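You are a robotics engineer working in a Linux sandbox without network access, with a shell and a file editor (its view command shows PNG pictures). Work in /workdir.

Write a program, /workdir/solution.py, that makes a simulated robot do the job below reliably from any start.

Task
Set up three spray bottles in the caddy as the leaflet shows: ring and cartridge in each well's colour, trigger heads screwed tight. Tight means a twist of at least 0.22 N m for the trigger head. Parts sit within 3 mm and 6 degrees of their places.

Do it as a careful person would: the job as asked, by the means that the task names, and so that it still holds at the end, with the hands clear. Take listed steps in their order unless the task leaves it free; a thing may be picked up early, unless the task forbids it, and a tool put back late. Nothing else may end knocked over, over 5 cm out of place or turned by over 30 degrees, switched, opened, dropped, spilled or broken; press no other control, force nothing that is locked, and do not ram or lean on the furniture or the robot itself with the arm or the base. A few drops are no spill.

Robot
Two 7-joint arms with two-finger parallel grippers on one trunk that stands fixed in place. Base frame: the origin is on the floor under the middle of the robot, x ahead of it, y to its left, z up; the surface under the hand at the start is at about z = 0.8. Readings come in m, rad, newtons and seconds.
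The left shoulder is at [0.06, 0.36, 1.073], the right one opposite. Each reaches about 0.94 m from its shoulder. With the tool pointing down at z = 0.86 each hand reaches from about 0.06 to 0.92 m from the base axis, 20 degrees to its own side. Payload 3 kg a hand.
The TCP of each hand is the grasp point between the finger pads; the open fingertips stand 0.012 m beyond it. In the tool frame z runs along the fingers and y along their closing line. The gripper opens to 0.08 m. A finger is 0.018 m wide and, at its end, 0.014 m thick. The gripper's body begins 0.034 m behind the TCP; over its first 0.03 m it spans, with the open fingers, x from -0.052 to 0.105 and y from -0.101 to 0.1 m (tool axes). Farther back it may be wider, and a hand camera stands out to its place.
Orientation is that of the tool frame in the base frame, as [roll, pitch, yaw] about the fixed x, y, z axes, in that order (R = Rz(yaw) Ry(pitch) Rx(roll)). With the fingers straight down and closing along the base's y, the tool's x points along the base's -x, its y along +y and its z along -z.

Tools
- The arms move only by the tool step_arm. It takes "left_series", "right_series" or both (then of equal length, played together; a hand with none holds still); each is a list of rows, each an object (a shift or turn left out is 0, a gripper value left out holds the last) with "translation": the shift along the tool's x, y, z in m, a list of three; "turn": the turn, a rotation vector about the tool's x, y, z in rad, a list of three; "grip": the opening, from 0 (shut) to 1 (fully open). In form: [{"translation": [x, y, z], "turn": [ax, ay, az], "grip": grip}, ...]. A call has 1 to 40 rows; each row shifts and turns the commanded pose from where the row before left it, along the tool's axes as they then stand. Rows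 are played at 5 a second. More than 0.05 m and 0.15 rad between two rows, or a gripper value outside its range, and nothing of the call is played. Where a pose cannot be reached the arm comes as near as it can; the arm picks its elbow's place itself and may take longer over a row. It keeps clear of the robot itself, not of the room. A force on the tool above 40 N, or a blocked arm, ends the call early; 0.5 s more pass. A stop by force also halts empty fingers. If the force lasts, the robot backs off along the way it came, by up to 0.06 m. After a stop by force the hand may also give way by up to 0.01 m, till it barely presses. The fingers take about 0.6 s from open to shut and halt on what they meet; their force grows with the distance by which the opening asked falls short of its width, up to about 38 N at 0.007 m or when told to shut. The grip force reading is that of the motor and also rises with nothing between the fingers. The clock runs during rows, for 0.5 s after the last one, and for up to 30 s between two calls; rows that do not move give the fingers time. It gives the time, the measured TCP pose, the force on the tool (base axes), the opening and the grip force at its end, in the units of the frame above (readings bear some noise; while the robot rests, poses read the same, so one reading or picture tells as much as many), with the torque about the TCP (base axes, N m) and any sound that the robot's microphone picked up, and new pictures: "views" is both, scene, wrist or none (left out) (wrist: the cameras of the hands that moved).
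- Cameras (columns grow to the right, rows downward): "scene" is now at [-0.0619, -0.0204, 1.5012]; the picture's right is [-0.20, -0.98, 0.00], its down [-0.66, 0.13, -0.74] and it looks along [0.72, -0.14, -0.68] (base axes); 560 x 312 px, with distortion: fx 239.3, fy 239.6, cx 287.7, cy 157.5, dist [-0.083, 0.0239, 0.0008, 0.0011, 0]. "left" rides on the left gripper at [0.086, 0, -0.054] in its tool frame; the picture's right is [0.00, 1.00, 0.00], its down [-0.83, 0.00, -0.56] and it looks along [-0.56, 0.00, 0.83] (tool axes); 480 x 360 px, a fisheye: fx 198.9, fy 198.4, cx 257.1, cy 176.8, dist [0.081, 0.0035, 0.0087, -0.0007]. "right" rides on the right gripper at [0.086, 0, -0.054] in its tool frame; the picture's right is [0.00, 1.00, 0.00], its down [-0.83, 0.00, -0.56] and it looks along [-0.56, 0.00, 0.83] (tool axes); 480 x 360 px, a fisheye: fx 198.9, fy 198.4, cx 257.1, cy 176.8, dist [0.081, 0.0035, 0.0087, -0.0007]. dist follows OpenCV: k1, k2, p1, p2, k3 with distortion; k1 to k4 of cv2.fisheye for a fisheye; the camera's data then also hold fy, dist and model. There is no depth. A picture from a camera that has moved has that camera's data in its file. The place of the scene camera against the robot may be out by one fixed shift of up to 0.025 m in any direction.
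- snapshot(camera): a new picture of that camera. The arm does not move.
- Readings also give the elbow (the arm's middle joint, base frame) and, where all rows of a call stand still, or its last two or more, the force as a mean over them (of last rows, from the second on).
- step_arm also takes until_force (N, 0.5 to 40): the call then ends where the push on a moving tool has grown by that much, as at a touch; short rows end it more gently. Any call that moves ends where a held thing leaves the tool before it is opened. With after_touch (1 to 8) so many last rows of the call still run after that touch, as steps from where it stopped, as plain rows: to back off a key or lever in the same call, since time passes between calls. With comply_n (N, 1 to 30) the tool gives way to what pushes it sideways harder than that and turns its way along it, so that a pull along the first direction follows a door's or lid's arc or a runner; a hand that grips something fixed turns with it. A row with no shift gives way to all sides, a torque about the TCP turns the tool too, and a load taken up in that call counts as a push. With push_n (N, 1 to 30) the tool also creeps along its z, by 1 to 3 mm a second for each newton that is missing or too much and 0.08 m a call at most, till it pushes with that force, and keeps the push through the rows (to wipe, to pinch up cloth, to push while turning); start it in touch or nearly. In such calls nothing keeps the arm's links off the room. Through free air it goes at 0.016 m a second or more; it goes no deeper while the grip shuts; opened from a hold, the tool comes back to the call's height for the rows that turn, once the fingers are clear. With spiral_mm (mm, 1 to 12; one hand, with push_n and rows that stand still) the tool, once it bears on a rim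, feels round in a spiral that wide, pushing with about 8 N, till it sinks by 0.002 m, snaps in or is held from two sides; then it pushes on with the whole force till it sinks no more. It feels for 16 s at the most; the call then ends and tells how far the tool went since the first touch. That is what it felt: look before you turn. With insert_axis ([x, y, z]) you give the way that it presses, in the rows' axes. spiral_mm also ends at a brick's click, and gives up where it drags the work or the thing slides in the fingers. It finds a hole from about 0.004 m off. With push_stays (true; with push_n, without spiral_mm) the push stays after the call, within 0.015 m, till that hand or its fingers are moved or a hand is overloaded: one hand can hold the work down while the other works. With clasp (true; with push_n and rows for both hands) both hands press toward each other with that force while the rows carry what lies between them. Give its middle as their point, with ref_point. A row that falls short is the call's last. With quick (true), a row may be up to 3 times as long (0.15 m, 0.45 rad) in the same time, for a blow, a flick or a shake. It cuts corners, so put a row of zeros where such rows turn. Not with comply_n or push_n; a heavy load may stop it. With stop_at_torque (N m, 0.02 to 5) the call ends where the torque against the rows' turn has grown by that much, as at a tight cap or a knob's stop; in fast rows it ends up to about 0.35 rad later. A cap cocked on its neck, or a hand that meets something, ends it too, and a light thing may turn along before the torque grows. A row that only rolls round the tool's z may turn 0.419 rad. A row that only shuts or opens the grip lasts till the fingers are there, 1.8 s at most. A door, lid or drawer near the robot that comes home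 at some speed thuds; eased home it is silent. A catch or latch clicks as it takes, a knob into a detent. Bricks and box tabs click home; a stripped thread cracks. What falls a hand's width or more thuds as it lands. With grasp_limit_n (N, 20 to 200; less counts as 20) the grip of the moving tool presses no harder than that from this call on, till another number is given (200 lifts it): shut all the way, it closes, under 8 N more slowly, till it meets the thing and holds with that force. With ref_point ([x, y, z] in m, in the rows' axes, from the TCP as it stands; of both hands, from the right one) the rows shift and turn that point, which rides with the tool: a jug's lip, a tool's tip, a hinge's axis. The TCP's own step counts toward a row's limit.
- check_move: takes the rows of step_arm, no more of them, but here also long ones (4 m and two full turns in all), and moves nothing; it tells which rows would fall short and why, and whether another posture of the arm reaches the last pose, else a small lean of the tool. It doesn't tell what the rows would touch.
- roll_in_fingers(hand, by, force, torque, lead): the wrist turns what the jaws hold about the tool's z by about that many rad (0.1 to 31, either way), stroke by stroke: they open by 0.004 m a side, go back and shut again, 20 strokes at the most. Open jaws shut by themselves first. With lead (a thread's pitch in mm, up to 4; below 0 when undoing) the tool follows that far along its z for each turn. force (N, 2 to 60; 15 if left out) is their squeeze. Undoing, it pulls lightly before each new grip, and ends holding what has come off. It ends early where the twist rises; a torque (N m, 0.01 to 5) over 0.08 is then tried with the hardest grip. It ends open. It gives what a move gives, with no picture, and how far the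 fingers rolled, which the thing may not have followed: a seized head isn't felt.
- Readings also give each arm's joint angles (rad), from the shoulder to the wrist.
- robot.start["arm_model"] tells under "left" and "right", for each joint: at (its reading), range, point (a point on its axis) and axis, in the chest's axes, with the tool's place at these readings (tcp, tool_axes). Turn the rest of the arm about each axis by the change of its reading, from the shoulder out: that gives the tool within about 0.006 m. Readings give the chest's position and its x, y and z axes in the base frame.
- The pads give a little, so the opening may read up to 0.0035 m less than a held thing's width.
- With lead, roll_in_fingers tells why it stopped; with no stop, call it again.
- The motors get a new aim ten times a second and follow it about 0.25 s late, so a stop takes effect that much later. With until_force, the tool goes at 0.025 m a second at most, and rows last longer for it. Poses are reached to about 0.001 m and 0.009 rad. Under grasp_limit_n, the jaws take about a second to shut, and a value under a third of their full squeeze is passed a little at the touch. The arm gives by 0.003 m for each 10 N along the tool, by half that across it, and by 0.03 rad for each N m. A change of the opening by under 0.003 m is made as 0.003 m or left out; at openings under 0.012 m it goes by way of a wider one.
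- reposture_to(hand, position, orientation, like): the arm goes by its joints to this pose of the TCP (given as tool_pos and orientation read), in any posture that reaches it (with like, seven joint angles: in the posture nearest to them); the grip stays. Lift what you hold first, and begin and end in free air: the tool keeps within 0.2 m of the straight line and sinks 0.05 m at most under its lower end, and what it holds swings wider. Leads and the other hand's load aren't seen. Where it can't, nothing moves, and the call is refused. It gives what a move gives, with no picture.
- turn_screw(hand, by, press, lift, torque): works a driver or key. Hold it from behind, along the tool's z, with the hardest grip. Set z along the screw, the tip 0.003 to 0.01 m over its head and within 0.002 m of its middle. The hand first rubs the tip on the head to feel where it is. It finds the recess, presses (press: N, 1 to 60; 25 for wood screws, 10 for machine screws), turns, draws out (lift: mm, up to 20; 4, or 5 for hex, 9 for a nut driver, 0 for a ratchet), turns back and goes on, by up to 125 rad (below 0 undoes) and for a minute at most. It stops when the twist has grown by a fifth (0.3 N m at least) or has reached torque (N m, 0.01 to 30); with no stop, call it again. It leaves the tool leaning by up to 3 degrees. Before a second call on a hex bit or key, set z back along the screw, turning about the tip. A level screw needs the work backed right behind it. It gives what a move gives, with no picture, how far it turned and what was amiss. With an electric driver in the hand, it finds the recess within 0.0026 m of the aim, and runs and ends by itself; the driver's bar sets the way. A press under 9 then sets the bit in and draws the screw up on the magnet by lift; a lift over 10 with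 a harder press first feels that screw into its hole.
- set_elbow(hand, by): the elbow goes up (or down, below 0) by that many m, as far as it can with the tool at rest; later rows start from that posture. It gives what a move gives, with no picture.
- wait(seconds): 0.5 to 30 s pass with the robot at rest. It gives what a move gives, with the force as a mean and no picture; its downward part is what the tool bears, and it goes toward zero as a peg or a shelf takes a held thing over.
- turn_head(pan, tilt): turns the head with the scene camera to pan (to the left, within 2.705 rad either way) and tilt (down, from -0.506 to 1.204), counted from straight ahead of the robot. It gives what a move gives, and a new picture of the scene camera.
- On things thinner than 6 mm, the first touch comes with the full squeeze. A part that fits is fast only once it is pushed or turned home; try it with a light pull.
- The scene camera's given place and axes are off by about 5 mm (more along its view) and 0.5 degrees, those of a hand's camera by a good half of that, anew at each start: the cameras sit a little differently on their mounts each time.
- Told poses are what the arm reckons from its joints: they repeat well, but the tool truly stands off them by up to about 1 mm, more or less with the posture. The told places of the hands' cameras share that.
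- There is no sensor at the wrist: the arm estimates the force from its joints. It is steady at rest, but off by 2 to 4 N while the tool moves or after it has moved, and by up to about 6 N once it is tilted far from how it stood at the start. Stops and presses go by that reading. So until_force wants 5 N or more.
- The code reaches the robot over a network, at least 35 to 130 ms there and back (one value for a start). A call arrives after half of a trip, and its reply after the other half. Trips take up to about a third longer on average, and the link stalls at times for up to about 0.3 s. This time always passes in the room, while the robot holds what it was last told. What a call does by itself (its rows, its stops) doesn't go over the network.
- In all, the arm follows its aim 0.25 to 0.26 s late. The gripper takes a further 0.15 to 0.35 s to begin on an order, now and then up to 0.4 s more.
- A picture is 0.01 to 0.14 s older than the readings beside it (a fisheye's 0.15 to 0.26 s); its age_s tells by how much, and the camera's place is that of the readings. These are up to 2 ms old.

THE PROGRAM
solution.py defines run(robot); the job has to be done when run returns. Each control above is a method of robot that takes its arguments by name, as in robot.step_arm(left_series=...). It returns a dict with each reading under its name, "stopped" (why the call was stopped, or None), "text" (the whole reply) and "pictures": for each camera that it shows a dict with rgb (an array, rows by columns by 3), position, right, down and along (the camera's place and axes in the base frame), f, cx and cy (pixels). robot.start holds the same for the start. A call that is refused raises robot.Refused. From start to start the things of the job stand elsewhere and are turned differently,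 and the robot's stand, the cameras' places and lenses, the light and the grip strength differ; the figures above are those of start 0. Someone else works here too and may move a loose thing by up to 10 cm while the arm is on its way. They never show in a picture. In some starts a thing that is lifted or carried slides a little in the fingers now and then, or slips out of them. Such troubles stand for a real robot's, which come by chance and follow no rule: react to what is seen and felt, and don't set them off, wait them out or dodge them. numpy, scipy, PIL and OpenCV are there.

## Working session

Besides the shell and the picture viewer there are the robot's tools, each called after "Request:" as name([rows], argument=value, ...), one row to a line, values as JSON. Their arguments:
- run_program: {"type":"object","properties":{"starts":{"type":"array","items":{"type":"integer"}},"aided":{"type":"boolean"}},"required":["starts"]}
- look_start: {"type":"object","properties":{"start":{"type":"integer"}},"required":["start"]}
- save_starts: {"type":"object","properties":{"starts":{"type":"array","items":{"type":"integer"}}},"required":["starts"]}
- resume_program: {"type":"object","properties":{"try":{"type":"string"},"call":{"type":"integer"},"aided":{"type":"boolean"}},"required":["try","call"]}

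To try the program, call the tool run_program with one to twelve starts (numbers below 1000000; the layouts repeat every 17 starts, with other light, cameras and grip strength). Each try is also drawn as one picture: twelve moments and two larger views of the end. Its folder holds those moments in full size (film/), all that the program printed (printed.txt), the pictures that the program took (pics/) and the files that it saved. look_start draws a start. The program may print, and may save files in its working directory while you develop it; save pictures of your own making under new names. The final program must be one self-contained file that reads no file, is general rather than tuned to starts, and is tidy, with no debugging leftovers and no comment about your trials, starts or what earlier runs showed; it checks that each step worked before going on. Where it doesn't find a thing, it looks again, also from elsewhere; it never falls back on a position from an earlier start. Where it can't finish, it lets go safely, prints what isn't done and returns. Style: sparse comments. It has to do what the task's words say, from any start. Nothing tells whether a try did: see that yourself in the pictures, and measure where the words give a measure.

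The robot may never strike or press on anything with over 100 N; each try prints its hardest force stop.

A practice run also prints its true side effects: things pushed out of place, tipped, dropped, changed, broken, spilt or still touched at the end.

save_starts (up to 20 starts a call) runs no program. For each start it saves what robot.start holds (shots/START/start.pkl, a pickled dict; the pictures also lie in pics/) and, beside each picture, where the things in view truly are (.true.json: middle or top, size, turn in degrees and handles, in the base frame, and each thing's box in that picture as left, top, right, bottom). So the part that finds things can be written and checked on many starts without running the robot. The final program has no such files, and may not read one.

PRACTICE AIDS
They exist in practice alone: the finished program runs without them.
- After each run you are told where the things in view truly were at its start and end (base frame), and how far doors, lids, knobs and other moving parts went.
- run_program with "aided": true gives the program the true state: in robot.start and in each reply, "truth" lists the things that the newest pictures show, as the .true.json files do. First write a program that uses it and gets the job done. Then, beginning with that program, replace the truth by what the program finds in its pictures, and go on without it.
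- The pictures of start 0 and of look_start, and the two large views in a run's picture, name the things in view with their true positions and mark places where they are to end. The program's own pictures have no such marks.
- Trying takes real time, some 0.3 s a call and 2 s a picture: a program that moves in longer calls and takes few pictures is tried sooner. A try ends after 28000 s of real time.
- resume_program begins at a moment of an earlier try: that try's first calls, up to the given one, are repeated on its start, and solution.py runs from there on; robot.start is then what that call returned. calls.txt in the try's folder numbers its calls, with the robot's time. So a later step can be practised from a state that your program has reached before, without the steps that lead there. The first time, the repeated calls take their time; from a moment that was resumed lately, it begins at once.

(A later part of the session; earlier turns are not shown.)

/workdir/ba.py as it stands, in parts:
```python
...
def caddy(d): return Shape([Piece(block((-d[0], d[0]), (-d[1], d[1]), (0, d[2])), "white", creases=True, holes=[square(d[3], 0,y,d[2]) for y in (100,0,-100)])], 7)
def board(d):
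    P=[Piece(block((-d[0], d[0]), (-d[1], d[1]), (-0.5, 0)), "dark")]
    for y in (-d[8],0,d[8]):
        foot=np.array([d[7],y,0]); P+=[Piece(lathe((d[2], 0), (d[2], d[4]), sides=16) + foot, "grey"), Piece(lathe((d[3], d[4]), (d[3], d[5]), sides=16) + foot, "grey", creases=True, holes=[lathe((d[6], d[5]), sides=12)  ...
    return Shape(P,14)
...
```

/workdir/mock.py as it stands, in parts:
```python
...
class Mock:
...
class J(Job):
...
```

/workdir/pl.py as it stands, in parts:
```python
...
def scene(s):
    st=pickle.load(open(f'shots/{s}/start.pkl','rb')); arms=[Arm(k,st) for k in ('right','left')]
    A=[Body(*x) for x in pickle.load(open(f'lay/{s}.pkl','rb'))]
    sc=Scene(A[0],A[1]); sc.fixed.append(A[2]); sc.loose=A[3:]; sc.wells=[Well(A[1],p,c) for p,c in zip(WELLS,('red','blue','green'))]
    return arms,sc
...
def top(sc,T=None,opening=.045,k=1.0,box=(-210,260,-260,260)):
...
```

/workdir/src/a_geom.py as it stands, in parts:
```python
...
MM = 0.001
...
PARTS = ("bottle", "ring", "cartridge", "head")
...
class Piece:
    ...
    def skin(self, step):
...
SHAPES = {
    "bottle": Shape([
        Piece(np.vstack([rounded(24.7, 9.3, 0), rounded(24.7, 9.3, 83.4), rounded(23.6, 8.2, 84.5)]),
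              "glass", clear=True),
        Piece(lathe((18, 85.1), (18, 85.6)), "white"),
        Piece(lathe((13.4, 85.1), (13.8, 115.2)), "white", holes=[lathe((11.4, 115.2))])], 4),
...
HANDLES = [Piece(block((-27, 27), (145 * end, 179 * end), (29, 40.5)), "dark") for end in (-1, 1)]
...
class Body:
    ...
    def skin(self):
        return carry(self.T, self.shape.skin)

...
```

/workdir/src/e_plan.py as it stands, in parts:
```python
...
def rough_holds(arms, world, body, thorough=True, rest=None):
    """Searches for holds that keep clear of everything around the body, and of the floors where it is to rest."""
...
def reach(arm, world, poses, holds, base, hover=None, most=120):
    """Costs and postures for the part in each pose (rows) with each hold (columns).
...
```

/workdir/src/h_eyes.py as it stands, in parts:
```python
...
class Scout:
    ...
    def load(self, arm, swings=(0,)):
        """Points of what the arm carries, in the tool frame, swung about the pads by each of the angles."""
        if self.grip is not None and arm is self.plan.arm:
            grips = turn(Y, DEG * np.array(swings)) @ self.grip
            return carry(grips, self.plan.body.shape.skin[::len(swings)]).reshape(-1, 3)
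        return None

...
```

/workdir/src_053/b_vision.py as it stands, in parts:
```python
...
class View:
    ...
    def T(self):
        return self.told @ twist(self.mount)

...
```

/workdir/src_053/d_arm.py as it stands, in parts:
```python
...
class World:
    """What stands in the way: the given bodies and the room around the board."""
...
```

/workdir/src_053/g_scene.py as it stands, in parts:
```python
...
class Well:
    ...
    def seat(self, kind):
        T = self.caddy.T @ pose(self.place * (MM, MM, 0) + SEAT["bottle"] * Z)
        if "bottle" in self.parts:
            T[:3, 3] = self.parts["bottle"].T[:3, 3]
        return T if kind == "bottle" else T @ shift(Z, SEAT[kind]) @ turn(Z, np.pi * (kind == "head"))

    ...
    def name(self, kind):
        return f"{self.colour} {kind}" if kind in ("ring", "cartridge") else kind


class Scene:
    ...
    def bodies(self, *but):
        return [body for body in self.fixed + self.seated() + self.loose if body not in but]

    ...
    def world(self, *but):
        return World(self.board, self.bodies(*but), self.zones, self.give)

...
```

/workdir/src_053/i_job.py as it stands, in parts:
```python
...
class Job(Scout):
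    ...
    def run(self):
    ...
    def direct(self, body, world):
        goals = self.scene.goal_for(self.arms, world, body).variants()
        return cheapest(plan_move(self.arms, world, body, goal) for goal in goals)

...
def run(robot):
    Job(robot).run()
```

```bash
cd /workdir; cat src/e_plan.py src/g_scene.py
```

```text
# ---------------------------------------------------------------- ways to hold a part

HOVER = 70 * MM
CROWN, LIFT = 149 * MM, 127 * MM  # where a standing head is held, and how far it is lifted to clear its post
SAG = {"bottle": 22 * MM, "ring": 8 * MM, "cartridge": 12 * MM, "head": 40 * MM}  # a part may hang lower than reckoned
SPINS = {"bottle": 4, "ring": 24, "cartridge": 24, "head": 1}


class Holds:
    """Tool poses in a part's frame, before and after the jaws have centred the part.

    The hand comes to an exact hold along its own z, to a rough one from straight above.
    """

    def __init__(self, T, shut, width, opening, cost, rough):
        self.T, self.shut, self.width, self.opening, self.cost, self.rough = T, shut, width, opening, cost, rough


def exact_holds(name, rows):
    """From rows of spin, height, tilt, flip, how far the TCP stays back, width, opening and cost."""
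    spin, height, tilt, flip, back, width, opening, cost = np.transpose(rows)
    T = turn(Z, spin * DEG) @ shift(Z, height * MM) @ turn(Y, tilt * DEG + np.pi) @ turn(Z, flip * np.pi)
    T = T @ shift(-Z, back * MM)
    fits = hand_gaps(SHAPES[name].skin, T, opening * MM, HOVER) > 1.4 * MM
    return Holds(T[fits], T[fits], width[fits] * MM, opening[fits] * MM, cost[fits], False)


def lean_cost(tilt):
    """Leaning back puts the camera below the part, from where it sees little of the well."""
    return abs(tilt) / 25 + max(-45 - tilt, 0) / 15


def ring_height(tilt):
    return 2 + 12 * np.cos(tilt * DEG) + 9 * abs(np.sin(tilt * DEG))


HOLDS = {
    "bottle": exact_holds("bottle", [
        (0, height, tilt, 0, 0, 49, 66, lean_cost(tilt) + cost) for tilt in range(-135, 136, 15)
        for height, cost in ((85.5, 2), (82.5, 0), (77, -0.2), (62, 0), (40, 0), (18, 1))]),
    "ring": exact_holds("red ring", [
        (0, ring_height(tilt) + more, tilt, 0, 0, 44, 58, abs(tilt) / 15 + more)
        for tilt in range(-45, 46, 15) for more in (0, 2.5)]),
    "cartridge": exact_holds("red cartridge", [
        (0, 47.5, tilt, 0, back, 28, 42, lean_cost(tilt) + back / 2) for tilt in range(-90, 91, 15) for back in (0, 6)]
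        + [(0, 25, tilt, 0, 0, 20.5, 38, 3 + lean_cost(tilt) / 2) for tilt in range(-135, 136, 15)]),
    # The camera rides on the shroud's side, from where it sees the tube's end and the post.
    "head": exact_holds("head", [
        (spin, 102.5, tilt, 0, back, 36, 45, abs(spin % 180 - 90) / 12 + cost + back / 2)
        for spin in (60, 75, 90, 105, 120, 240, 255, 270, 285, 300) for back in (0, 4)
        for tilt, cost in ((87, 1), (85, 0), (82.5, 2), (80, 6), (74, 12))]),
    "lying head": exact_holds("head", [
        (spin, 102.5, tilt, flip, back, 36, 45, abs(spin % 180 - 90) / 12 + abs(tilt - 100) / 20 + back / 2)
        for spin in (60, 75, 90, 105, 120, 240, 255, 270, 285, 300) for tilt in range(45, 150, 10)
        for flip in (0, 1) for back in (0, 5)]),
    "standing head": exact_holds("head", [
        (0, CROWN / MM, tilt, flip, 0, 21, 44, 10 * flip + abs(tilt)) for flip in (0, 1) for tilt in (0, -13, 13)]),
}
# How a part in a well is made fast: pressed down with the fingertips or, if it is a head, held to be screwed.
FASTENINGS = {"bottle": exact_holds("bottle", [(0, 130, 0, 0, 0, 14, 14, 0)]),
              "ring": exact_holds("red ring", [(0, 28, 0, 0, 0, 33, 33, 0)]),
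              "cartridge": exact_holds("red cartridge", [(0, 63, 0, 0, 0, 6, 6, 0)]),
              "head": exact_holds("head", [(0, CROWN / MM, 0, flip, 0, 21, 44, flip) for flip in (0, 1)])}
# Where else a part can be pinched: the ends of the line on which the TCP may lie, the turn of the closing line,
# width, depth of the pads, spins, and how far the closing jaws may draw the part along.
ENDWISE = turn(X, np.pi / 2)
PINCHES = {
    "bottle": [((0, 0, 15), (0, 0, 84), pose(), 49, 9, 4, 10),
               ((0, 0, 100), (0, 0, 110), pose(), 27.6, 9, 360, 10)],
    "ring": [((0, 0, 5), (0, 0, 5), pose(), 44, 13, 360, 15),
             ((0, 18.2, 6), (0, 18.2, 6), pose(), 7.4, 12, 360, 33)],
    "cartridge": [((0, 0, 47.5), (0, 0, 47.5), pose(), 28, 8, 360, 8),
                  ((0, 0, 10), (0, 0, 34), pose(), 20.5, 8, 360, 20),
                  ((0, 0, 24.3), (0, 0, 24.3), ENDWISE, 48.6, 8, 1, 12)],
    "head": [((0, 0, 10), (0, 0, 84), pose(), 4, 6, 360, 3),
             ((0, 0, 103), (0, 0, 105), pose(), 36, 8, 360, 12),
             ((17, 0, 124.3), (12.5, 0, 124.3), ENDWISE, 59, 12, 1, 8),
             ((-13, 0, 124.3), (-12, 0, 124.3), ENDWISE, 59, 12, 1, 8),
             ((55, 0, 146.2), (49, 0, 146.2), ENDWISE, 12, 9, 1, 6)],
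}


def pinched(pinch, genes):
    """Rough holds at a pinch, from rows of numbers between 0 and 1."""
    worst, best, closing, width, depth, spins, draw = pinch
    spin, place, tilt, flip, roll, aside, back, play = genes.T
    roll, play, line = (roll - 0.5) * 60 * DEG, 6 + 10 * play, np.subtract(worst, best)
    aside = (2 * aside - 1) * abs(2 * aside - 1) * np.minimum((80 - width - play) / 2, draw)
    back = back * (depth - width / 2 * abs(np.sin(roll)))
    T = turn(Z, np.floor(spin * spins) * 2 * np.pi / spins) @ shift(best + np.outer(place, line), MM)
    T = T @ closing @ turn(Y, 2 * np.pi * tilt) @ turn(Z, np.round(flip) * np.pi)
    cost = abs(roll) / (8 * DEG) + abs(aside) / 5 + back / 6 + place * np.linalg.norm(line) / 25
    return Holds(T @ turn(X, roll) @ shift(Y, aside * MM) @ shift(-Z, back * MM), T @ shift(-Z, back * MM),
                 np.full(len(T), width * MM), (width + play + 2 * abs(aside)) * MM, cost, True)


def rough_holds(arms, world, body, thorough=True, rest=None):
    """Searches for holds that keep clear of everything around the body, and of the floors where it is to rest."""
    def pressed(holds):
        """The cost of the closing jaws drawing the body against something."""
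        gaps = world.load_gaps(body.T @ holds.T @ inv(holds.shut), outline)[1]
        return 4 * np.maximum(touching - gaps, 0) / MM

    def merit(pinch, genes):
        holds = pinched(pinch, genes)
        T = body.T @ holds.T
        floors, zones = world.room_gaps(T, holds.opening)
        spare = np.max([arm.spare_reach(T) for arm in arms], 0)
        downward = -0.1 * T[:, 2, 2] - 0.04
        if rest is not None:
            floors = np.minimum(floors, world.room_gaps(rest @ holds.shut, holds.opening)[0])
            downward = np.minimum(downward, -0.1 * (rest @ holds.shut)[:, 2, 2] - 0.04)
        gaps = np.array([touchy(floors), zones, touchy(spare - 2 * MM), downward, *np.ones((2, len(T)))])
        live = np.flatnonzero(gaps.min(0) > -25 * MM)
        gaps[-2, live] = touchy(hand_gaps(skin, T[live], holds.opening[live], far=4 * MM))
        live = np.flatnonzero(gaps.min(0) > -25 * MM)
        gaps[-1, live] = hand_gaps(world.points, T[live], holds.opening[live])
        live, merits = np.flatnonzero(gaps.min(0) > -25 * MM), 1e6 * gaps.min(0)
        if len(live):
            cost = holds.cost[live] + pressed(pinched(pinch, genes[live]))
            merits[live] = -snug(gaps[:, live], -np.inf).sum(0) - cost
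        return merits

    def touchy(gaps):
        return np.interp(gaps, MM * np.array([-99, 1.5, 4]), MM * np.array([-300, 1.5, 14]))

    random, skin, outline, found, top = np.random.default_rng(0), body.skin, body.shape.skin[::3], [], -np.inf
    touching = min(world.load_gaps(body.T[None], body.shape.skin)[1, 0], 0)
    for attempt in range(4):
        for pinch, flip in itertools.product(PINCHES[body.kind], (0.0, 1.0)):
            genes = random.random((1200, 8))
            for spread in (0.15, 0.12, 0.07, 0.04) * (1 + bool(attempt)) + (0.02, 0):
                genes[:, 3] = flip
                merits = merit(pinch, genes)
                best = genes[np.argsort(-merits)[:12]]
                changes = spread * random.normal(size=(10, *best.shape)) * (0.3, 1, 0.3, 0, 2, 2, 2, 2)
                genes = np.vstack([best, *(best + changes)])
                genes[:, 4:], genes[:, 1] = np.clip(genes[:, 4:], 0, 1), np.clip(genes[:, 1], 0, 1)
            holds, top = pinched(pinch, best[::2]), max(top, merits.max())
            fits = hand_gaps(skin, body.T @ holds.T, holds.opening) > 0.8 * MM
            columns = holds.T, holds.shut, holds.width, holds.opening, holds.cost + pressed(holds)
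            found.append([column[fits] for column in columns])
        if top > -12 or not thorough:
            break
    return Holds(*(np.concatenate(column) for column in zip(*found)), True)


def standing(body):
    return body.kind == "head" and lean(body.T) < 30 * DEG


def holds_for(body, goal):
    if standing(body):
        return HOLDS["standing head"]
    return HOLDS["lying head" if body.kind == "head" and goal.kind == "mat" else body.kind]


# ---------------------------------------------------------------- planning

def alike_poses(body):
    """The poses that look the same as the body's; round parts start with their y axis level."""
    T = body.T
    if SPINS[body.kind] > 4 and lean(T) > 3 * DEG:
        T = T @ turn(Z, heading(T[2, :3]))
    return spun([T, T @ RING_FLIP] if body.kind == "ring" and lean(T) > 60 * DEG else [T], SPINS[body.kind])


def tight(gaps, least):
    """The cost of small gaps; infinite below the least."""
    return np.where(gaps > least, (np.maximum(13 * MM - gaps, 0) / (4 * MM)) ** 2, np.inf)


def snug(gaps, least):
    """The same for the hand beside a thing, where the last millimetres count most."""
    return tight(gaps, least) + 1.5 * np.maximum(4 - gaps / MM, 0) ** 2


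def reach(arm, world, poses, holds, base, hover=None, most=120):
    """Costs and postures for the part in each pose (rows) with each hold (columns).

    With a hover, the part is in the hand and comes down from where that shifts it to.
    """
    rise = 0 if hover is None else hover[2, 3]
    cost = np.array(np.broadcast_to(base, (len(poses), len(holds.T))), float)
    postures = np.zeros(cost.shape + (7,))
    p, h = np.nonzero(np.isfinite(cost))
    T, total = poses[p] @ (holds.shut if rise else holds.T)[h], cost[p, h]

    def keep(chosen):
        nonlocal p, h, T, total
        p, h, T, total = p[chosen], h[chosen], T[chosen], total[chosen]
        return len(p)

    def best(count):
        order = np.argsort(total + 3 * np.random.default_rng(0).random(len(p)))
        return keep(order[np.isfinite(total[order])][:count])

    cost[:] = np.inf
    total += np.where(T[:, 2, 2] < 0.2, tight(arm.spare_reach(T), 0), np.inf)
    if not best(30 * most):
        return cost, postures
    floors, zones = world.room_gaps(T, holds.opening[h])
    total += np.where(floors > 1 * MM, tight(zones, 1 * MM), np.inf)
    if not best(8 * most):
        return cost, postures
    gaps = hand_gaps(world.points, T, holds.opening[h], 0 if holds.rough else HOVER)
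    for share in (0.3, 0.6, 1) if rise else ():
        tilted = np.flatnonzero((gaps > 1 * MM) & (T[:, 2, 2] > -0.999))
        above = shift(Z, share * rise) @ T[tilted]
        gaps[tilted] = np.minimum(gaps[tilted], hand_gaps(world.points, above, holds.width[h[tilted]]))
    total += snug(gaps, -0.5 * MM if holds.rough else 2.5 * MM)
    if not best(most):
        return cost, postures
    q, strain = arm.solve(T)
    gaps, ends = world.arm_gaps(arm, q), [shift(Z, HOVER) @ T if holds.rough else T @ shift(-Z, HOVER)]
    for end in ends + ([shift(Z, rise) @ T, hover @ T] if rise else []):
        there, error = arm.inverse(end, q, 6)
        gaps = np.minimum(gaps, np.where(error < 1 * MM, world.arm_gaps(arm, there), -1))
    across = np.maximum(-np.sign(arm.shoulder[1]) * T[:, 1, 3] - 0.1, 0)
    cost[p, h], postures[p, h] = total + strain + tight(gaps, 0) + 30 * across, q
    return cost, postures


class Goal:
    """Poses at which a part may be put, and their costs. It enters the place at `mouth` above them.

    Before that, the hand looks from a little higher, and from `beside` them.
    """

    def __init__(self, kind, poses, mouth, cost=0.0, beside=(0, 0, 0)):
        self.kind, self.poses, self.cost = kind, np.array(poses), np.zeros(len(poses)) + cost
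        self.mouth, self.beside, self.drop = mouth, np.array(beside), 0.0

    @property
    def hover(self):
        return pose(self.beside + (self.mouth + 28 * MM) * Z)

    def variants(self):
        """The goal, then the same from its other side, or a little above the mat for fingers below the part."""
        yield self
        if self.kind == "well" and self.beside.any():
            goal = copy.copy(self)
            goal.beside, goal.cost = -self.beside, self.cost + 3
            yield goal
        for drop in (4 * MM, 8 * MM) if self.kind == "mat" else ():
            goal = copy.copy(self)
            goal.poses, goal.drop, goal.cost = shift(Z, drop) @ self.poses, drop, self.cost + drop / MM
            yield goal

    def turned_from(self, T):
        """A few of its poses in which other sides of the part face up than at T, the least turned first."""
        chosen = [T]
        for rest in sorted(self.poses, key=lambda rest: -round(rest[2, :3] @ T[2, :3], 3)):
            if all(rest[2, :3] @ other[2, :3] < np.cos(20 * DEG) for other in chosen):
                chosen.append(rest)
        return chosen[1:4]


class Plan:
    def __init__(self, body, cost, arm, holds, h, pick, q_pick, goal, g, q_place):
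        self.body, self.cost, self.arm, self.pick, self.q_pick, self.rough = body, cost, arm, pick, q_pick, holds.rough
        self.goal, self.place, self.q_place = goal, goal.poses[g], q_place
        self.hold, self.shut, self.width, self.opening = holds.T[h], holds.shut[h], holds.width[h], holds.opening[h]

    def least_gap(self, world):
        """On the hand's way to the part, and on its way out with it."""
        T, load = self.pick @ self.hold, carry(inv(self.shut), self.body.shape.skin)
        return min(way_out(self.arm, world, T, self.opening, part=self.body.skin)[1],
                   way_out(self.arm, world, T, self.width, load)[1])


def first(plans):
    return next(filter(None, plans), None)


def cheapest(plans):
    return min(filter(None, plans), key=lambda plan: plan.cost, default=None)


def plan_move(arms, world, body, goal, holds=None):
    """The best way for one arm to take the body straight to the goal, or None."""
    if not goal or not len(goal.poses):
        return None
    holds, plans = holds or holds_for(body, goal), []
    poses = body.T[None] if holds.rough else alike_poses(body)
    tools = poses[:, None] @ holds.T
    base = holds.cost + sum(15 * (np.linalg.norm(tools - failed, axis=(2, 3)) < 0.5) for failed in body.failed)
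    for arm in arms if len(holds.T) else ():
        pick, q_pick = reach(arm, world, poses, holds, base, shift(Z, LIFT) if standing(body) else None)
        place, q_place = reach(arm, world, goal.poses, holds, pick.min(0) + goal.cost[:, None], goal.hover)
        for h in np.flatnonzero(np.isfinite(place.min(0))):
            p, g = pick[:, h].argmin(), place[:, h].argmin()
            plans.append(Plan(body, place[g, h], arm, holds, h, poses[p], q_pick[p, h], goal, g, q_place[g, h]))
    checked = []
    for plan in sorted(plans, key=lambda plan: plan.cost):
        if len(checked) == 8 or checked and cheapest(checked).cost <= plan.cost:
            break
        gap = FAR if standing(body) or holds is FASTENINGS[body.kind] else plan.least_gap(world)
        plan.cost += 6 * max(2.5 - gap / MM, 0) if gap > -1.5 * MM else np.inf
        checked.append(plan)
    return cheapest(plan for plan in checked if plan.cost < np.inf)


def onward(arms, world, body, stops, goal):
    """The cost of taking the body from each of the stops on to the goal."""
    holds, count, costs = holds_for(body.at(stops[0]), goal), SPINS[body.kind], []
    for arm in arms:
        place = reach(arm, world, goal.poses, holds, holds.cost + goal.cost[:, None], goal.hover)[0].min(0)
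        pick = reach(arm, world, spun(stops, count), holds, place, most=300)[0]
        costs.append(pick.reshape(len(stops), -1).min(1))
    return np.min(costs, 0)


def free_spots(board, points, count):
    """Places on the mat with the most room around them."""
    spots = carry(board.T, block(np.arange(-0.11, 0.1, 0.02), np.arange(-0.33, 0.34, 0.02), [0]))
    room = np.minimum(cKDTree(points[:, :2]).query(spots[:, :2])[0], 0.11)
    merit = room - 0.05 * np.linalg.norm(spots[:, :2] - board.T[:2, 3] + (0.1, 0), axis=1)
    chosen = []
    for _ in range(count):
        chosen.append(spots[merit.argmax()] * (1, 1, 0))
        merit[np.linalg.norm(spots[:, :2] - chosen[-1][:2], axis=1) < 0.05] = -np.inf
    return chosen


def layby(arms, board, world, later, body, goal, avoid):
    """A goal of places on the mat from which the body can go on to the given goal in the later world."""
    attitudes = [] if body.kind == "head" else resting(body.name, 0, MAT, (0, 30, 60) if body.kind == "bottle" else [0])
    if body.kind in LYING and lean(body.T) > 60 * DEG:
        lying = resting(body.name, LYING[body.kind], MAT, range(0, 360, 20))
        attitudes += [T for T in lying if body.kind != "head" or T[2, 1] * body.T[2, 1] >= 0]
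    taken = np.vstack([world.points, later.points, avoid])
    stops = np.array([pose(spot) @ T for spot in free_spots(board, taken, 8) for T in attitudes])
    skins = carry(stops, body.shape.skin[::3])
    room = cKDTree(taken).query(skins, distance_upper_bound=FAR)[0].min(1)
    inside = (abs(carry(inv(board.T), skins)[..., :2]) < (0.152, 0.385)).mean((1, 2)) > 0.97
    stops, room = stops[(room > 14 * MM) & inside], room[(room > 14 * MM) & inside]
    if not len(stops):
        return None
    cost = np.minimum(onward(arms, later, body, stops, goal), 60) + 3 * (lean(stops) > 0.1) + tight(room / 2, 0)
    return Goal("mat", spun(stops, SPINS[body.kind]), SAG[body.kind] + 10 * MM, np.repeat(cost, SPINS[body.kind]))


def way_out(arm, world, T, opening, load=None, part=None):
    """Poses through which the hand gets from T into the open, and the least gap on the way.

    It carries the load, or its open fingers pass the part.
    """
    def gaps_at(steps):
        poses = shift(steps.reshape(-1, 3), 1) @ T
        gaps = np.minimum(world.gaps(poses, opening), arm.spare_reach(poses) + 5 * MM)
        if part is not None:
            gaps = np.minimum(gaps, hand_gaps(part, poses, opening, far=FAR) + 3 * MM)
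        if load is not None:
            loaded = world.load_gaps(poses, load)
            gone = np.linalg.norm(steps.reshape(-1, 3), axis=1)
            touch = np.clip(2.5 * MM - loaded[:, :1], 0, [0 * gone + FAR, np.interp(gone, (0, 0.07), (4 * MM, 1 * MM))])
            gaps = np.minimum(gaps, np.min(loaded + touch, 0))
        return gaps.reshape(steps.shape[:2])

    def risk(gaps):
        return np.exp(-np.minimum(gaps, 8 * MM) / (1.5 * MM))

    def best_of(paths):
        steps = np.hstack([paths, paths[:, -1:] + np.outer(range(1, 16), 8 * MM * Z)])
        gaps, last = gaps_at(steps), paths.shape[1] - 1
        high = np.where(steps[..., 2] > min(50 * MM, paths[0, -1, 2] - MM), gaps, -1)[:, last:]
        ends = last + np.where(high.max(1) > 18 * MM, (high > 18 * MM).argmax(1), high.argmax(1))
        gaps = np.where(np.arange(gaps.shape[1]) <= ends[:, None], np.minimum(gaps, 8 * MM), 8 * MM)
        risks = risk(gaps).sum(1)
        risks[:2] *= (0.5, 0.7) if load is None else (0.7, 0.5)
        best = risks.argmin()
        stops = [*bends(paths[best]), steps[best, ends[best]]][:None if ends[best] > last else -1]
        return [pose(step) @ T for step in stops], gaps[best].min()

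    shares = np.linspace(0, 1, 19)[:, None]
    plain = np.array([-HOVER * T[:3, 2], HOVER * Z])[:, None] * shares
    way, gap = best_of(plain)
    if gap > 2.4 * MM or gaps_at(np.zeros((1, 1, 3))) < gap + 0.2 * MM:
        return way, gap
    steep = MM * lathe((6, 55), (14, 55), (35, 55), sides=8)[:, None] * shares
    fans = [MM * lathe((54, rise), sides=36)[:, None] * shares for rise in (8, 30)]
    return best_of(np.vstack([plain, steep, *(winding(fan, risk(gaps_at(fan))) for fan in fans)]))


def winding(fan, risks):
    """The safest paths of several lengths outward through a fan of rays; they may cross from ray to ray."""
    rays, rings = risks.shape
    totals, paths, found = np.zeros(rays), fan.copy(), []
    for k in range(1, rings):
        across = np.linalg.norm(fan[:, None, k] - fan[:, k], axis=2) / np.linalg.norm(fan[0, 1])
        options = np.where(across < 1.5, totals + across * (0.01 + 0.3 * risks[:, k, None]), np.inf)
        totals, paths = options.min(1) + risks[:, k], paths[options.argmin(1)]
        paths[:, k:] = fan[:, k, None]
        if k % 3 == 0:
            found.append(paths[np.argsort(totals + 3 * risks[:, k])[:6:2]])
    return np.vstack(found)


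def bends(path):
    """The points at which the path changes its direction, and its end."""
    path = path[np.r_[True, np.diff(path, axis=0).any(1)]]
    legs = unit(np.diff(path, axis=0))
    return path[1:][np.r_[np.sum(legs[1:] * legs[:-1], 1) < 0.999, True]]


def route(arm, world, begin, end, opening, load):
    """Postures through which the arm gets from one posture to another, raised no farther than needed."""
    def ways():
        low = [(level, 0, count) for level in (0, 0.96, 1, 1.035, 1.07, 1.105, 1.14) for count in (2, 4)]
        for level, back, count in low[::4 if load is None else 1] + [(1.22, 0, 2), (1.14, 0.12, 2), (1.25, 0.15, 2)]:
            q = np.linspace(begin, end, count)
            T = arm.forward(q)[0]
            raised = T.copy()
            raised[:, :3, 3] = np.linspace(*np.maximum(T[[0, -1], :3, 3], (-1, -1, level)), count) - back * X
            vias = arm.inverse(raised, q, 10, 0)[0]
            yield [begin, *vias[np.linalg.norm(raised - T, axis=(1, 2)) > 10 * MM], end]

    tried = []
    for stops in ways():
        q = np.vstack([np.linspace(a, b, int(abs(b - a).max() / 0.04) + 2) for a, b in zip(stops, stops[1:])])
        T = arm.forward(q)[0]
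        gaps = np.minimum(world.gaps(T, opening), world.arm_gaps(arm, q) + 10 * MM)[None]
        gaps = gaps if load is None else np.minimum(gaps, world.load_gaps(T, load))
        wanted = np.minimum(*(gaps[:, [k]] + 0.15 * np.linalg.norm((T - T[k])[:, :2, 3], axis=1) for k in (0, -1)))
        spare = np.min(gaps - np.minimum(wanted - 0.2 * abs(wanted), 22 * MM))
        if load is not None:  # what is carried stays over the counter
            x = carry(world.back @ T, load.mean(0)[None])[:, 0, 0]
            spare = min(spare, max(x.min() - min(x[0], x[-1], FLOORS[0, 0, 0] + 40 * MM) + 15 * MM, -5 * MM))
        if spare >= 0:
            return stops[1:]
        tried.append((spare, stops[1:]))
    enough = max(max(spare for spare, _ in tried) - 1.5 * MM, -12 * MM)
    return first(stops for spare, stops in tried if spare > enough)


# ---------------------------------------------------------------- what is where

NAMES = ["bottle"] * 3 + ["head"] * 3 + [f"{colour} {kind}" for kind in ("ring", "cartridge") for colour in COLOURS]
SEAT = {"bottle": 4 * MM, "ring": 86.4 * MM, "cartridge": 70.2 * MM, "head": 9 * MM}
MOUTH = {"bottle": 37 * MM, "ring": 30 * MM, "cartridge": 32 * MM, "head": 105 * MM, "post": 110.5 * MM}
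THREAD_TURN, THREAD_TRAVEL = 617 * DEG, 5 * MM  # of a head, from the first touch till it is tight
CARTRIDGE_DROP = 14 * MM
LEAFLET_SIDE = [(-0.25, 0.25), (0.4, 1), (-1, 0.26)]


class Well:
    """A well of the caddy, its colour, and the parts that sit in it."""

    def __init__(self, caddy, place, colour):
        self.caddy, self.place, self.colour, self.parts = caddy, place, colour, {}
        self.unsure = False  # the top part has yet to be pressed home or screwed tight
        self.turn_left = 0.0  # the least that its head has yet to be turned

    def seat(self, kind):
        T = self.caddy.T @ pose(self.place * (MM, MM, 0) + SEAT["bottle"] * Z)
        if "bottle" in self.parts:
            T[:3, 3] = self.parts["bottle"].T[:3, 3]
        return T if kind == "bottle" else T @ shift(Z, SEAT[kind]) @ turn(Z, np.pi * (kind == "head"))

    @property
    def top(self):
        return list(self.parts.values())[-1] if self.parts else None

    def put(self, body, unsure):
        self.parts[body.kind], self.unsure = body, unsure

    def name(self, kind):
        return f"{self.colour} {kind}" if kind in ("ring", "cartridge") else kind


class Scene:
    def __init__(self, board, caddy):
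        self.board, self.caddy = board, caddy
        self.fixed, self.loose, self.wells, self.zones = [caddy], [], [], [LEAFLET_SIDE]
        self.give = 0.0  # of the margin round the low things behind the board, for a part that lies among them

    def seated(self):
        return [part for well in self.wells for part in well.parts.values()]

    def bodies(self, *but):
        return [body for body in self.fixed + self.seated() + self.loose if body not in but]

    def missing(self):
        names = list(NAMES)
        for body in self.seated() + self.loose:
            names.remove(body.name)
        return names

    def stage(self):
        """The kind of part whose turn it is, or None when all are in."""
        return next((kind for kind in PARTS if any(kind not in well.parts for well in self.wells)), None)

    def over_wells(self, body):
        return (abs(carry(inv(self.caddy.T), body.skin)[:, :2]) < (28 * MM, 128 * MM)).all(1).any()

    def move_caddy(self, T):
        change = T @ inv(self.caddy.T)
        for body in [self.caddy] + self.seated():
            body.T = change @ body.T

    def world(self, *but):
        return World(self.board, self.bodies(*but), self.zones, self.give)

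    def later(self, body):
        """The world as it will be when it is the body's turn."""
        if body.kind == self.stage():
            return self.world(body)
        stage = PARTS.index(body.kind)
        filled = [Body(well.name(kind), well.seat(kind)) for well in self.wells for kind in PARTS[:stage]]
        waiting = [other for other in self.loose if other is not body and PARTS.index(other.kind) >= stage]
        return World(self.board, self.fixed + filled + waiting, self.zones, self.give)

    def free_posts(self):
        """The poses of a head in each of the posts that hold none."""
        poses = [self.board.T @ pose(post * MM + 4 * MM * Z) for post in POSTS]
        return [T for T in poses if all(apart(T, body.T)[0] > 30 * MM for body in filter(standing, self.loose))]

    def post_goal(self, arms, world):
        """The free posts from which a head can then be taken from above, or None."""
        poses, holds = spun(self.free_posts(), 24), HOLDS["standing head"]
        cost = np.min([reach(arm, world, poses, holds, holds.cost, shift(Z, LIFT), 240)[0].min(1) for arm in arms], 0)
        return Goal("post", poses, MOUTH["post"], cost, -40 * MM * self.board.T[:3, 0]) if cost.min() < np.inf else None

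    def goal_for(self, arms, world, body):
        """Where the body has to go next. A lying head is stood in a post first, so that it ends facing the labels."""
        wells = [well for well in self.wells if well.name(body.kind) == body.name and body.kind not in well.parts]
        if body.kind != "head":
            poses = [well.seat(body.kind) @ shift(Z, CARTRIDGE_DROP * (body.kind == "cartridge")) for well in wells]
            return Goal("well", spun(poses, SPINS[body.kind]), MOUTH[body.kind])
        unscrewed = shift(Z, THREAD_TRAVEL) @ turn(Z, THREAD_TURN)
        poses = spun([well.seat("head") @ unscrewed for well in wells], 24)
        cost = [0.02 * abs(well.place[1]) + 60 * bool(turned) for well in wells for turned in range(24)]
        goal = Goal("well", poses, MOUTH["head"], cost, 50 * MM * self.board.T[:3, 0])
        return goal if standing(body) else self.post_goal(arms, world) or goal

    def layby_for(self, arms, body, avoid=()):
        later = self.later(body)
        others = np.vstack([np.empty((0, 3)), *avoid])
        return layby(arms, self.board, self.world(body), later, body, self.goal_for(arms, later, body), others)

    def well_at(self, T):
        return min(self.wells, key=lambda well: np.linalg.norm((well.seat("bottle") - T)[:2, 3]))
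```

```bash
cd /workdir; cat > m7.py <<'E'
import sys,os
from mock import *
if os.environ.get('NOH'):
    import dev
    c=SHAPES['caddy']; n=sum(len(h.skin(5*MM)) for h in HANDLES); c.skin=c.skin[:-n]; c.solids=c.solids[2:]
s=int(sys.argv[1])
arms,sc=scene(s); r=Mock(pickle.load(open(f'shots/{s}/start.pkl','rb'))); j=r.job=J(r); j.given=sc; j.o=''; j.tc=0; t=time.time()
_c=J.choose
def ch(self):
    t=time.time(); self.o=''
    try: p=_c(self)
    finally: print(f'{time.time()-t:.0f}s',self.o,flush=True)
    return p
J.choose=ch
j.run()
E
(NOH=1 timeout 200 python m7.py 7 > m7a.out 2>&1 &); timeout 200 python m7.py 7 > m7b.out 2>&1; cat m7a.out; echo ------; cat m7b.out
```

```text
11s 
0s 
0s 
2s 
2s 
2s 
1s 
0s 
0s 
1s  hH(160,-132)>pPr c9g3.8;
0s 
12s  hH(-147,42)>m(5,-288)rR12 c11;
0s  hH(-70,-274)>pPr c4g4.2;
0s 
45s  hH(82,-33)>m(-126,-370)rR4 c57g-1.0;
1s  hH(-126,-293)>pPr c7g4.2;
0s 
All three bottles are set up.
------
11s 
0s 
0s 
2s 
2s 
2s 
1s 
0s 
0s 
1s  hH(160,-132)>pPr c9g3.8;
0s 
11s  hH(-147,42)>m(5,-365)rR12 c11;
0s  hH(-60,-326)>pPr c4g4.2;
0s 
57s 
Trying again: no head is in reach.
45s 
Trying again: no head is in reach.
52s 
```

```bash
cd /workdir; cat > t90.py <<'E'
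from pl import *
arms,sc=scene(7)
for b in sc.bodies(): print(b.name,np.round((b.centre-sc.board.T[:3,3])*1000), np.round(b.T[:3,2],2))
print(sc.board.T, sc.caddy.T)
im=top(sc,k=1.6,box=(-230,260,-430,430)); cv2.imwrite('v/a.png',im[...,::-1])
E
python t90.py; sed -n 195,294p src/a_geom.py; ls runs | grep -E "start(7|24|41|58|75|92|109|126|143|160|177|194|211|228|245)$"
```

```text
caddy [-35.  -0.  20.] [-0.  0.  1.]
leaflet [  9. 625. 122.] [0. 0. 1.]
head [ 83. -33.  26.] [ 0.2  -0.96 -0.2 ]
red cartridge [-134. -311.   24.] [0. 0. 1.]
blue ring [ 155. -274.    6.] [0. 0. 1.]
green ring [  -5. -378.    6.] [-0. -0.  1.]
red ring [-166.  -39.    6.] [-0.5  -0.01  0.86]
blue cartridge [ 104. -202.   24.] [-0. -0.  1.]
bottle [143.  68.  58.] [-0. -0.  1.]
bottle [-88. 360.  58.] [0. 0. 1.]
head [-147.   43.   25.] [ 0.28  0.94 -0.2 ]
bottle [ 30. 341.  58.] [0. 0. 1.]
green cartridge [  99. -418.    1.] [-0.09 -0.99  0.11]
head [ 161. -132.   26.] [-0.11 -0.97 -0.21]
[[ 1.     -0.0028  0.      0.6212]
 [ 0.0028  1.     -0.0006 -0.2797]
 [ 0.      0.0006  1.      0.812 ]
 [ 0.      0.      0.      1.    ]] [[ 1.     -0.0027 -0.0003  0.5861]
 [ 0.0027  1.      0.0003 -0.2798]
 [ 0.0003 -0.0003  1.      0.812 ]
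 [ 0.      0.      0.      1.    ]]
            if close.any() and not piece.clear:
                hidden[close] |= piece.hides(eye, points[close])
        return hidden

    def outline(self, eye):
        """The edge samples seen from the eye, and which of them border the tone."""
        one, other = (np.sum((eye - self.point) * face, 1) > 0 for face in (self.face1, self.face2))
        rim = np.where(self.mark == 2, one, one != other)
        seen = np.flatnonzero(rim | (one & other & (self.mark == 1)))
        seen = seen[~self.hides(eye, self.point[seen] + np.outer(self.mark[seen] == 2, 1.5 * MM * Z))]
        return seen, rim[seen]


def ring_shape(colour):
    wall = lathe((14.7, 0), (21.7, 0), (14.7, 12.4), (21.7, 12)).reshape(4, 24, 3)
    return Shape([Piece(wall[:, [k - 2, k - 1, k]].reshape(-1, 3), colour, creases=True) for k in range(0, 24, 2)], 3.5)


def cartridge_shape(colour):
    return Shape([Piece(lathe((8.9, 0), (10.6, 1), (10.6, 46.8)), colour),
                  Piece(lathe((13.6, 46.8), (13.6, 48.6)), "white", holes=[lathe((3, 47.2), sides=12)])], 3)


def post_pieces(foot):
    return [Piece(lathe((7.9, 0), (7.9, 101), sides=16) + foot, "grey"),
            Piece(lathe((13.9, 101), (13.9, 113), sides=16) + foot, "grey", creases=True,
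                  holes=[lathe((3.8, 113), sides=12) + foot])]


def pads_shape():
    """The outer edges of the open fingers' dark pads, in the tool frame."""
    shape = Shape([Piece(block((-9.4, 9.7), (41 * side, 48.8 * side), (-5.1, 8.7)), "dark") for side in (-1, 1)], 1.5)
    return shape.only(abs(shape.point[:, 1]) > 42 * MM)


POSTS = [np.array([115, y, 0]) for y in (-120, 0, 120)]
WELLS = [np.array([0, y, 39.2]) for y in (100, 0, -100)]
SHAPES = {
    "bottle": Shape([
        Piece(np.vstack([rounded(24.7, 9.3, 0), rounded(24.7, 9.3, 83.4), rounded(23.6, 8.2, 84.5)]),
              "glass", clear=True),
        Piece(lathe((18, 85.1), (18, 85.6)), "white"),
        Piece(lathe((13.4, 85.1), (13.8, 115.2)), "white", holes=[lathe((11.4, 115.2))])], 4),
    "head": Shape([
        Piece(lathe((1.9, 0), (1.9, 93.3), sides=12), "white"),
        Piece(lathe((17.8, 93.3), (17.8, 111.5)), "white"),
        Piece(lathe((11.6, 111.5), (11.6, 133)), "white"),
        Piece(slab(9.1, (-24.5, 139.6), (-23, 143.6), (-15.4, 151.3), (-8.1, 152.3), (37.2, 154.6), (37.4, 137.7),
                   (12.6, 130.5), (-14.1, 130.7)), "white"),
        Piece(block((37, 50.6), (-6.1, 6.1), (140.2, 152.2)), "grey"),
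        Piece(slab(4.7, (23.9, 137.8), (35.4, 137.8), (49, 106), (44.2, 104.6)), "grey")], 4),
    "caddy": Shape([Piece(block((-36, 36), (-144.9, 144.9), (0, 39.2)), "white", creases=True,
                          holes=[square(26, *well) for well in WELLS])], 7),
    "board": Shape([Piece(block((-157.5, 157.5), (-387.4, 387.4), (-0.5, 0)), "dark")]
                   + [piece for post in POSTS for piece in post_pieces(post)], 14),
    "leaflet": Shape([Piece(slab(208, (-96, 2), (51, 2), (55, 267)), "grey", creases=True),
                      Piece(block((-96, 98), (-208, 208), (0, 2)), "grey")], 12),
    "post": Shape(post_pieces(np.zeros(3))[1:], 2),
    "tube": Shape([Piece(lathe((1.9, 0), (1.9, 93.3)), "grey")], 2),
    "pads": pads_shape(),
}
SHAPES["held head"] = Shape([Piece(lathe((17.8, 93.3), (17.8, 111.5), sides=48), "grey", creases=True)]
                            + SHAPES["head"].pieces[2:], 4)
HANDLES = [Piece(block((-27, 27), (145 * end, 179 * end), (29, 40.5)), "dark") for end in (-1, 1)]
SHAPES["caddy"].skin = np.vstack([SHAPES["caddy"].skin] + [handle.skin(5 * MM) for handle in HANDLES])
SHAPES["caddy"].solids = HANDLES + [Piece(block(x, y, (0, 39.2)), "white") for x, y in (
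    *((x, (-145, 145)) for x in ((-36, -26), (26, 36))),
    *(((-36, 36), y) for y in ((-145, -126), (-74, -26), (26, 74), (126, 145))))]
SHAPES["tube"].only(SHAPES["tube"].point[:, 2] < 30 * MM)
SHAPES["board"].skin = MM * np.vstack([lathe(*((14, z) for z in np.linspace(4, 114, 15)), (7, 114), sides=14) + post
                                       for post in POSTS])
for _colour in COLOURS:
    SHAPES[_colour + " ring"] = ring_shape(_colour)
    SHAPES[_colour + " cartridge"] = cartridge_shape(_colour)


class Body:
    def __init__(self, name, T):
        self.name, self.T, self.shape = name, T, SHAPES[name]
        self.kind = name.split()[-1]
        self.score, self.moves, self.failed = 0.0, 0, []

    @property
    def centre(self):
        return carry(self.T, self.shape.centre)

    @property
    def middle(self):
        return carry(self.T, self.shape.middle)

    @property
    def skin(self):
        return carry(self.T, self.shape.skin)

    def at(self, T):
        return Body(self.name, T)

    def hides(self, eye, points):
        back = inv(self.T)
        return self.shape.hides(carry(back, eye), carry(back, points))
018_start7
026_start7
033_start109
044_start160
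046_start194
048_start211
049_start228
053_start245
```

View /workdir/v/a.png

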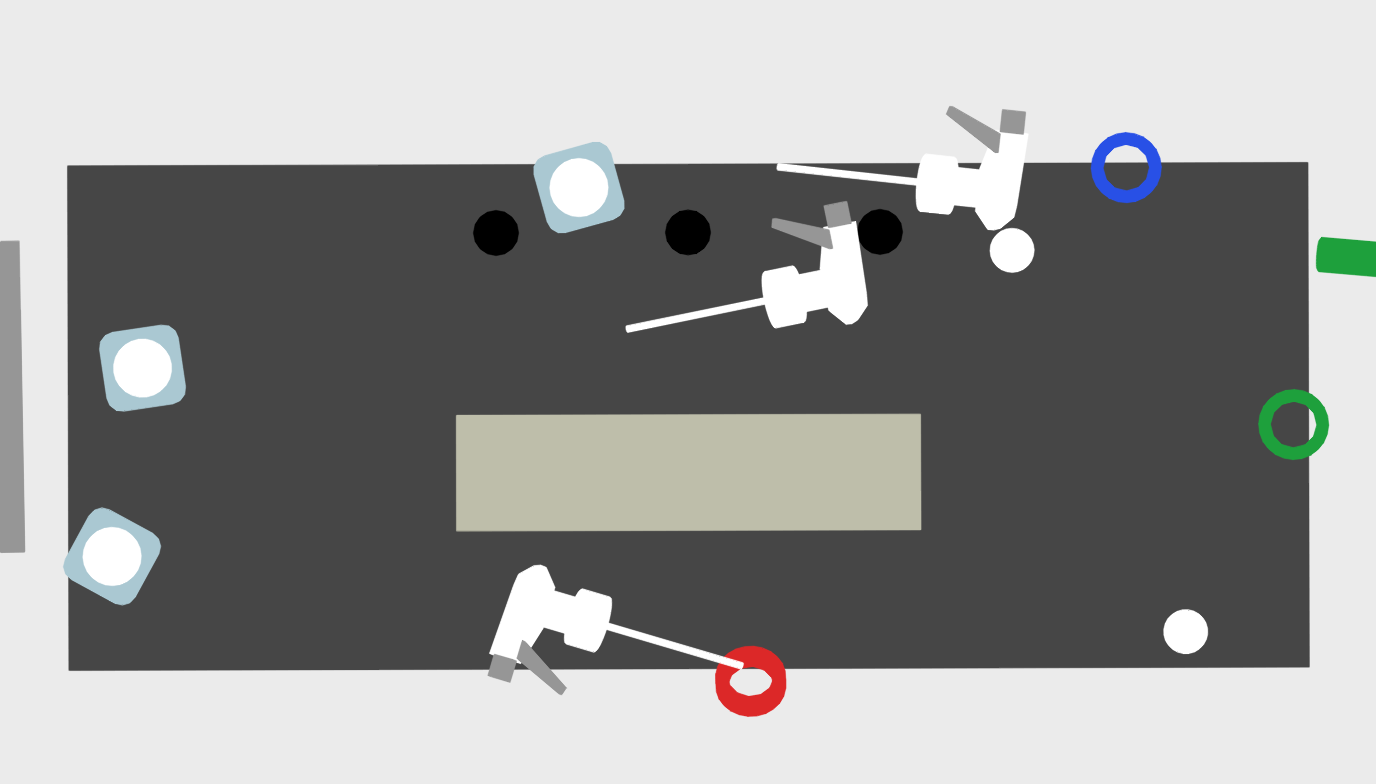

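```bash
cd /workdir; cat > t91.py <<'E'
from mock import *
for s in map(int,sys.argv[1:]):
    arms,sc=scene(s); r=Mock(pickle.load(open(f'shots/{s}/start.pkl','rb'))); j=r.job=J(r); j.given=sc; j.scene=sc; sc.zones=[]; j.o=''; j.tc=0
    for b in [b for b in sc.loose if b.kind=='head']:
        o=f'{s} head {np.round((b.centre-sc.board.T[:3,3])[:2]*1000)}'; t=time.time()
        for label,n in (('now',None),('later',3),('heads',4)):
            if n is None: w=sc.world(b)
            else:
                filled=[Body(well.name(k),well.seat(k)) for well in sc.wells for k in PARTS[:n]]
                w=World(sc.board,sc.fixed+filled+([x for x in sc.loose if x.kind=='head' and x is not b] if n==3 else []),sc.zones,0)
            p=j.direct(b,w)
            h=rough_holds(j.arms,w,b,False); c=min(reach(a,w,b.T[None],h,h.cost)[0].min(initial=np.inf) for a in j.arms)
            o+=f' | {label} d{p.cost if p else np.inf:.0f} r{c:.1f}'
        print(o,f'{time.time()-t:.0f}s',flush=True)
E
(timeout 550 python t91.py 7 0 1 2 3 4 5 6 8 > t91a.out 2>&1 &); timeout 550 python t91.py 9 10 11 12 13 14 15 16 > t91b.out 2>&1; sleep 25; cat t91a.out t91b.out
```

```text
7 head [ 83. -33.] | now dinf r2.9 | later dinf r3.5 | heads dinf r15.4 13s
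7 head [-147.   43.] | now dinf r1.8 | later dinf r2.3 | heads dinf r2.6 11s
7 head [ 161. -132.] | now d9 r2.2 | later d9 r2.1 | heads d9 r2.1 12s
0 head [100. -56.] | now dinf r6.6 | later dinf r23.5 | heads dinf r25.8 10s
0 head [-138. -141.] | now dinf r1.1 | later dinf r0.6 | heads dinf r0.8 10s
0 head [152. 224.] | now dinf r19.6 | later dinf r1.6 | heads dinf r1.6 6s
1 head [ 93. -33.] | now dinf r10.9 | later dinf r11.5 | heads dinf r11.9 12s
1 head [-153. -110.] | now dinf r1.6 | later dinf r1.3 | heads dinf r0.6 11s
1 head [ 37. 262.] | now dinf r0.9 | later dinf r1.1 | heads dinf r1.1 7s
2 head [ 116. -164.] | now d12 r2.2 | later d12 r2.3 | heads dinf r2.3 9s
2 head [153. -34.] | now dinf r8.8 | later dinf r8.8 | heads dinf r8.8 12s
2 head [ -68. -395.] | now d9 r0.7 | later d8 r0.6 | heads d8 r0.6 11s
3 head [101. 235.] | now dinf r3.4 | later dinf r1.4 | heads dinf r1.4 6s
3 head [-162.  106.] | now d10 r1.3 | later dinf r1.6 | heads dinf r1.6 10s
3 head [ 144. -191.] | now dinf r2.2 | later dinf r2.2 | heads dinf r2.2 6s
4 head [ -4. 371.] | now dinf r1.6 | later dinf r1.1 | heads dinf r1.1 6s
4 head [157.   5.] | now dinf r7.8 | later dinf r26.3 | heads dinf rinf 11s
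4 head [-114.  -14.] | now dinf r2.3 | later dinf r2.2 | heads dinf r2.5 10s
5 head [76. 29.] | now d14 r5.5 | later dinf r6.2 | heads dinf r6.2 13s
5 head [-108.  107.] | now d4 r0.9 | later d8 r1.9 | heads d8 r1.9 12s
5 head [-136. -154.] | now dinf r1.1 | later dinf r0.8 | heads dinf r1.2 11s
6 head [39. 77.] | now dinf r1.6 | later dinf r7.0 | heads dinf r11.3 15s
6 head [-151.  -64.] | now d15 r1.6 | later dinf r2.2 | heads dinf r2.6 12s
6 head [162. -84.] | now dinf r3.8 | later dinf r3.8 | heads dinf r3.8 8s
8 head [-142.  157.] | now dinf r1.5 | later dinf r1.9 | heads dinf r1.8 10s
8 head [ 74. 155.] | now dinf r3.3 | later dinf r1.3 | heads dinf r1.3 9s
9 head [ 123. -190.] | now dinf r1.1 | later dinf r0.9 | heads dinf r0.9 9s
9 head [  51. -411.] | now dinf r1.0 | later dinf r1.0 | heads dinf r1.0 7s
9 head [-148.  -11.] | now d6 r1.3 | later d6 r1.8 | heads d6 r1.8 14s
10 head [ 101. -216.] | now dinf r1.8 | later dinf r1.8 | heads dinf r1.8 8s
10 head [-142.  112.] | now dinf r1.3 | later dinf r1.9 | heads dinf r2.0 10s
10 head [106. 237.] | now dinf r1.5 | later dinf r1.6 | heads dinf r1.6 6s
11 head [51. -7.] | now dinf r2.3 | later dinf r8.4 | heads dinf r17.6 11s
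11 head [-151. -139.] | now dinf r0.7 | later dinf r0.7 | heads dinf r0.5 13s
11 head [ 94. 300.] | now dinf r3.0 | later d20 r1.1 | heads d20 r1.1 7s
12 head [-141. -141.] | now dinf r1.3 | later dinf r1.3 | heads dinf r1.0 10s
12 head [-151.  101.] | now d6 r0.8 | later dinf r1.7 | heads dinf r1.7 16s
12 head [149.  48.] | now dinf r3.8 | later dinf r3.7 | heads dinf r4.2 9s
13 head [ 84. 207.] | now dinf r1.3 | later dinf r0.9 | heads dinf r0.9 8s
13 head [  79. -114.] | now d12 r1.9 | later dinf r1.5 | heads dinf r3.5 15s
13 head [99. 71.] | now dinf r7.0 | later dinf r7.7 | heads dinf r7.7 12s
14 head [39. 66.] | now dinf r1.8 | later dinf r5.7 | heads dinf r6.3 15s
14 head [ 43. 260.] | now d12 r1.1 | later d4 r0.8 | heads d4 r0.8 9s
14 head [154. -96.] | now d14 r4.8 | later d14 r3.0 | heads d14 r4.8 12s
15 head [  66. -154.] | now d12 r1.5 | later d12 r1.9 | heads d12 r1.9 12s
15 head [ 149. -123.] | now dinf r2.1 | later dinf r2.1 | heads dinf r1.8 8s
15 head [146. -23.] | now dinf r7.6 | later dinf r7.6 | heads dinf r6.0 7s
16 head [  -0. -241.] | now dinf r0.7 | later dinf r0.6 | heads dinf r0.9 8s
16 head [ 62. -85.] | now dinf r2.5 | later dinf r3.3 | heads dinf r3.0 12s
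16 head [-27. 257.] | now d10 r1.3 | later dinf r1.3 | heads dinf r1.3 9s
```

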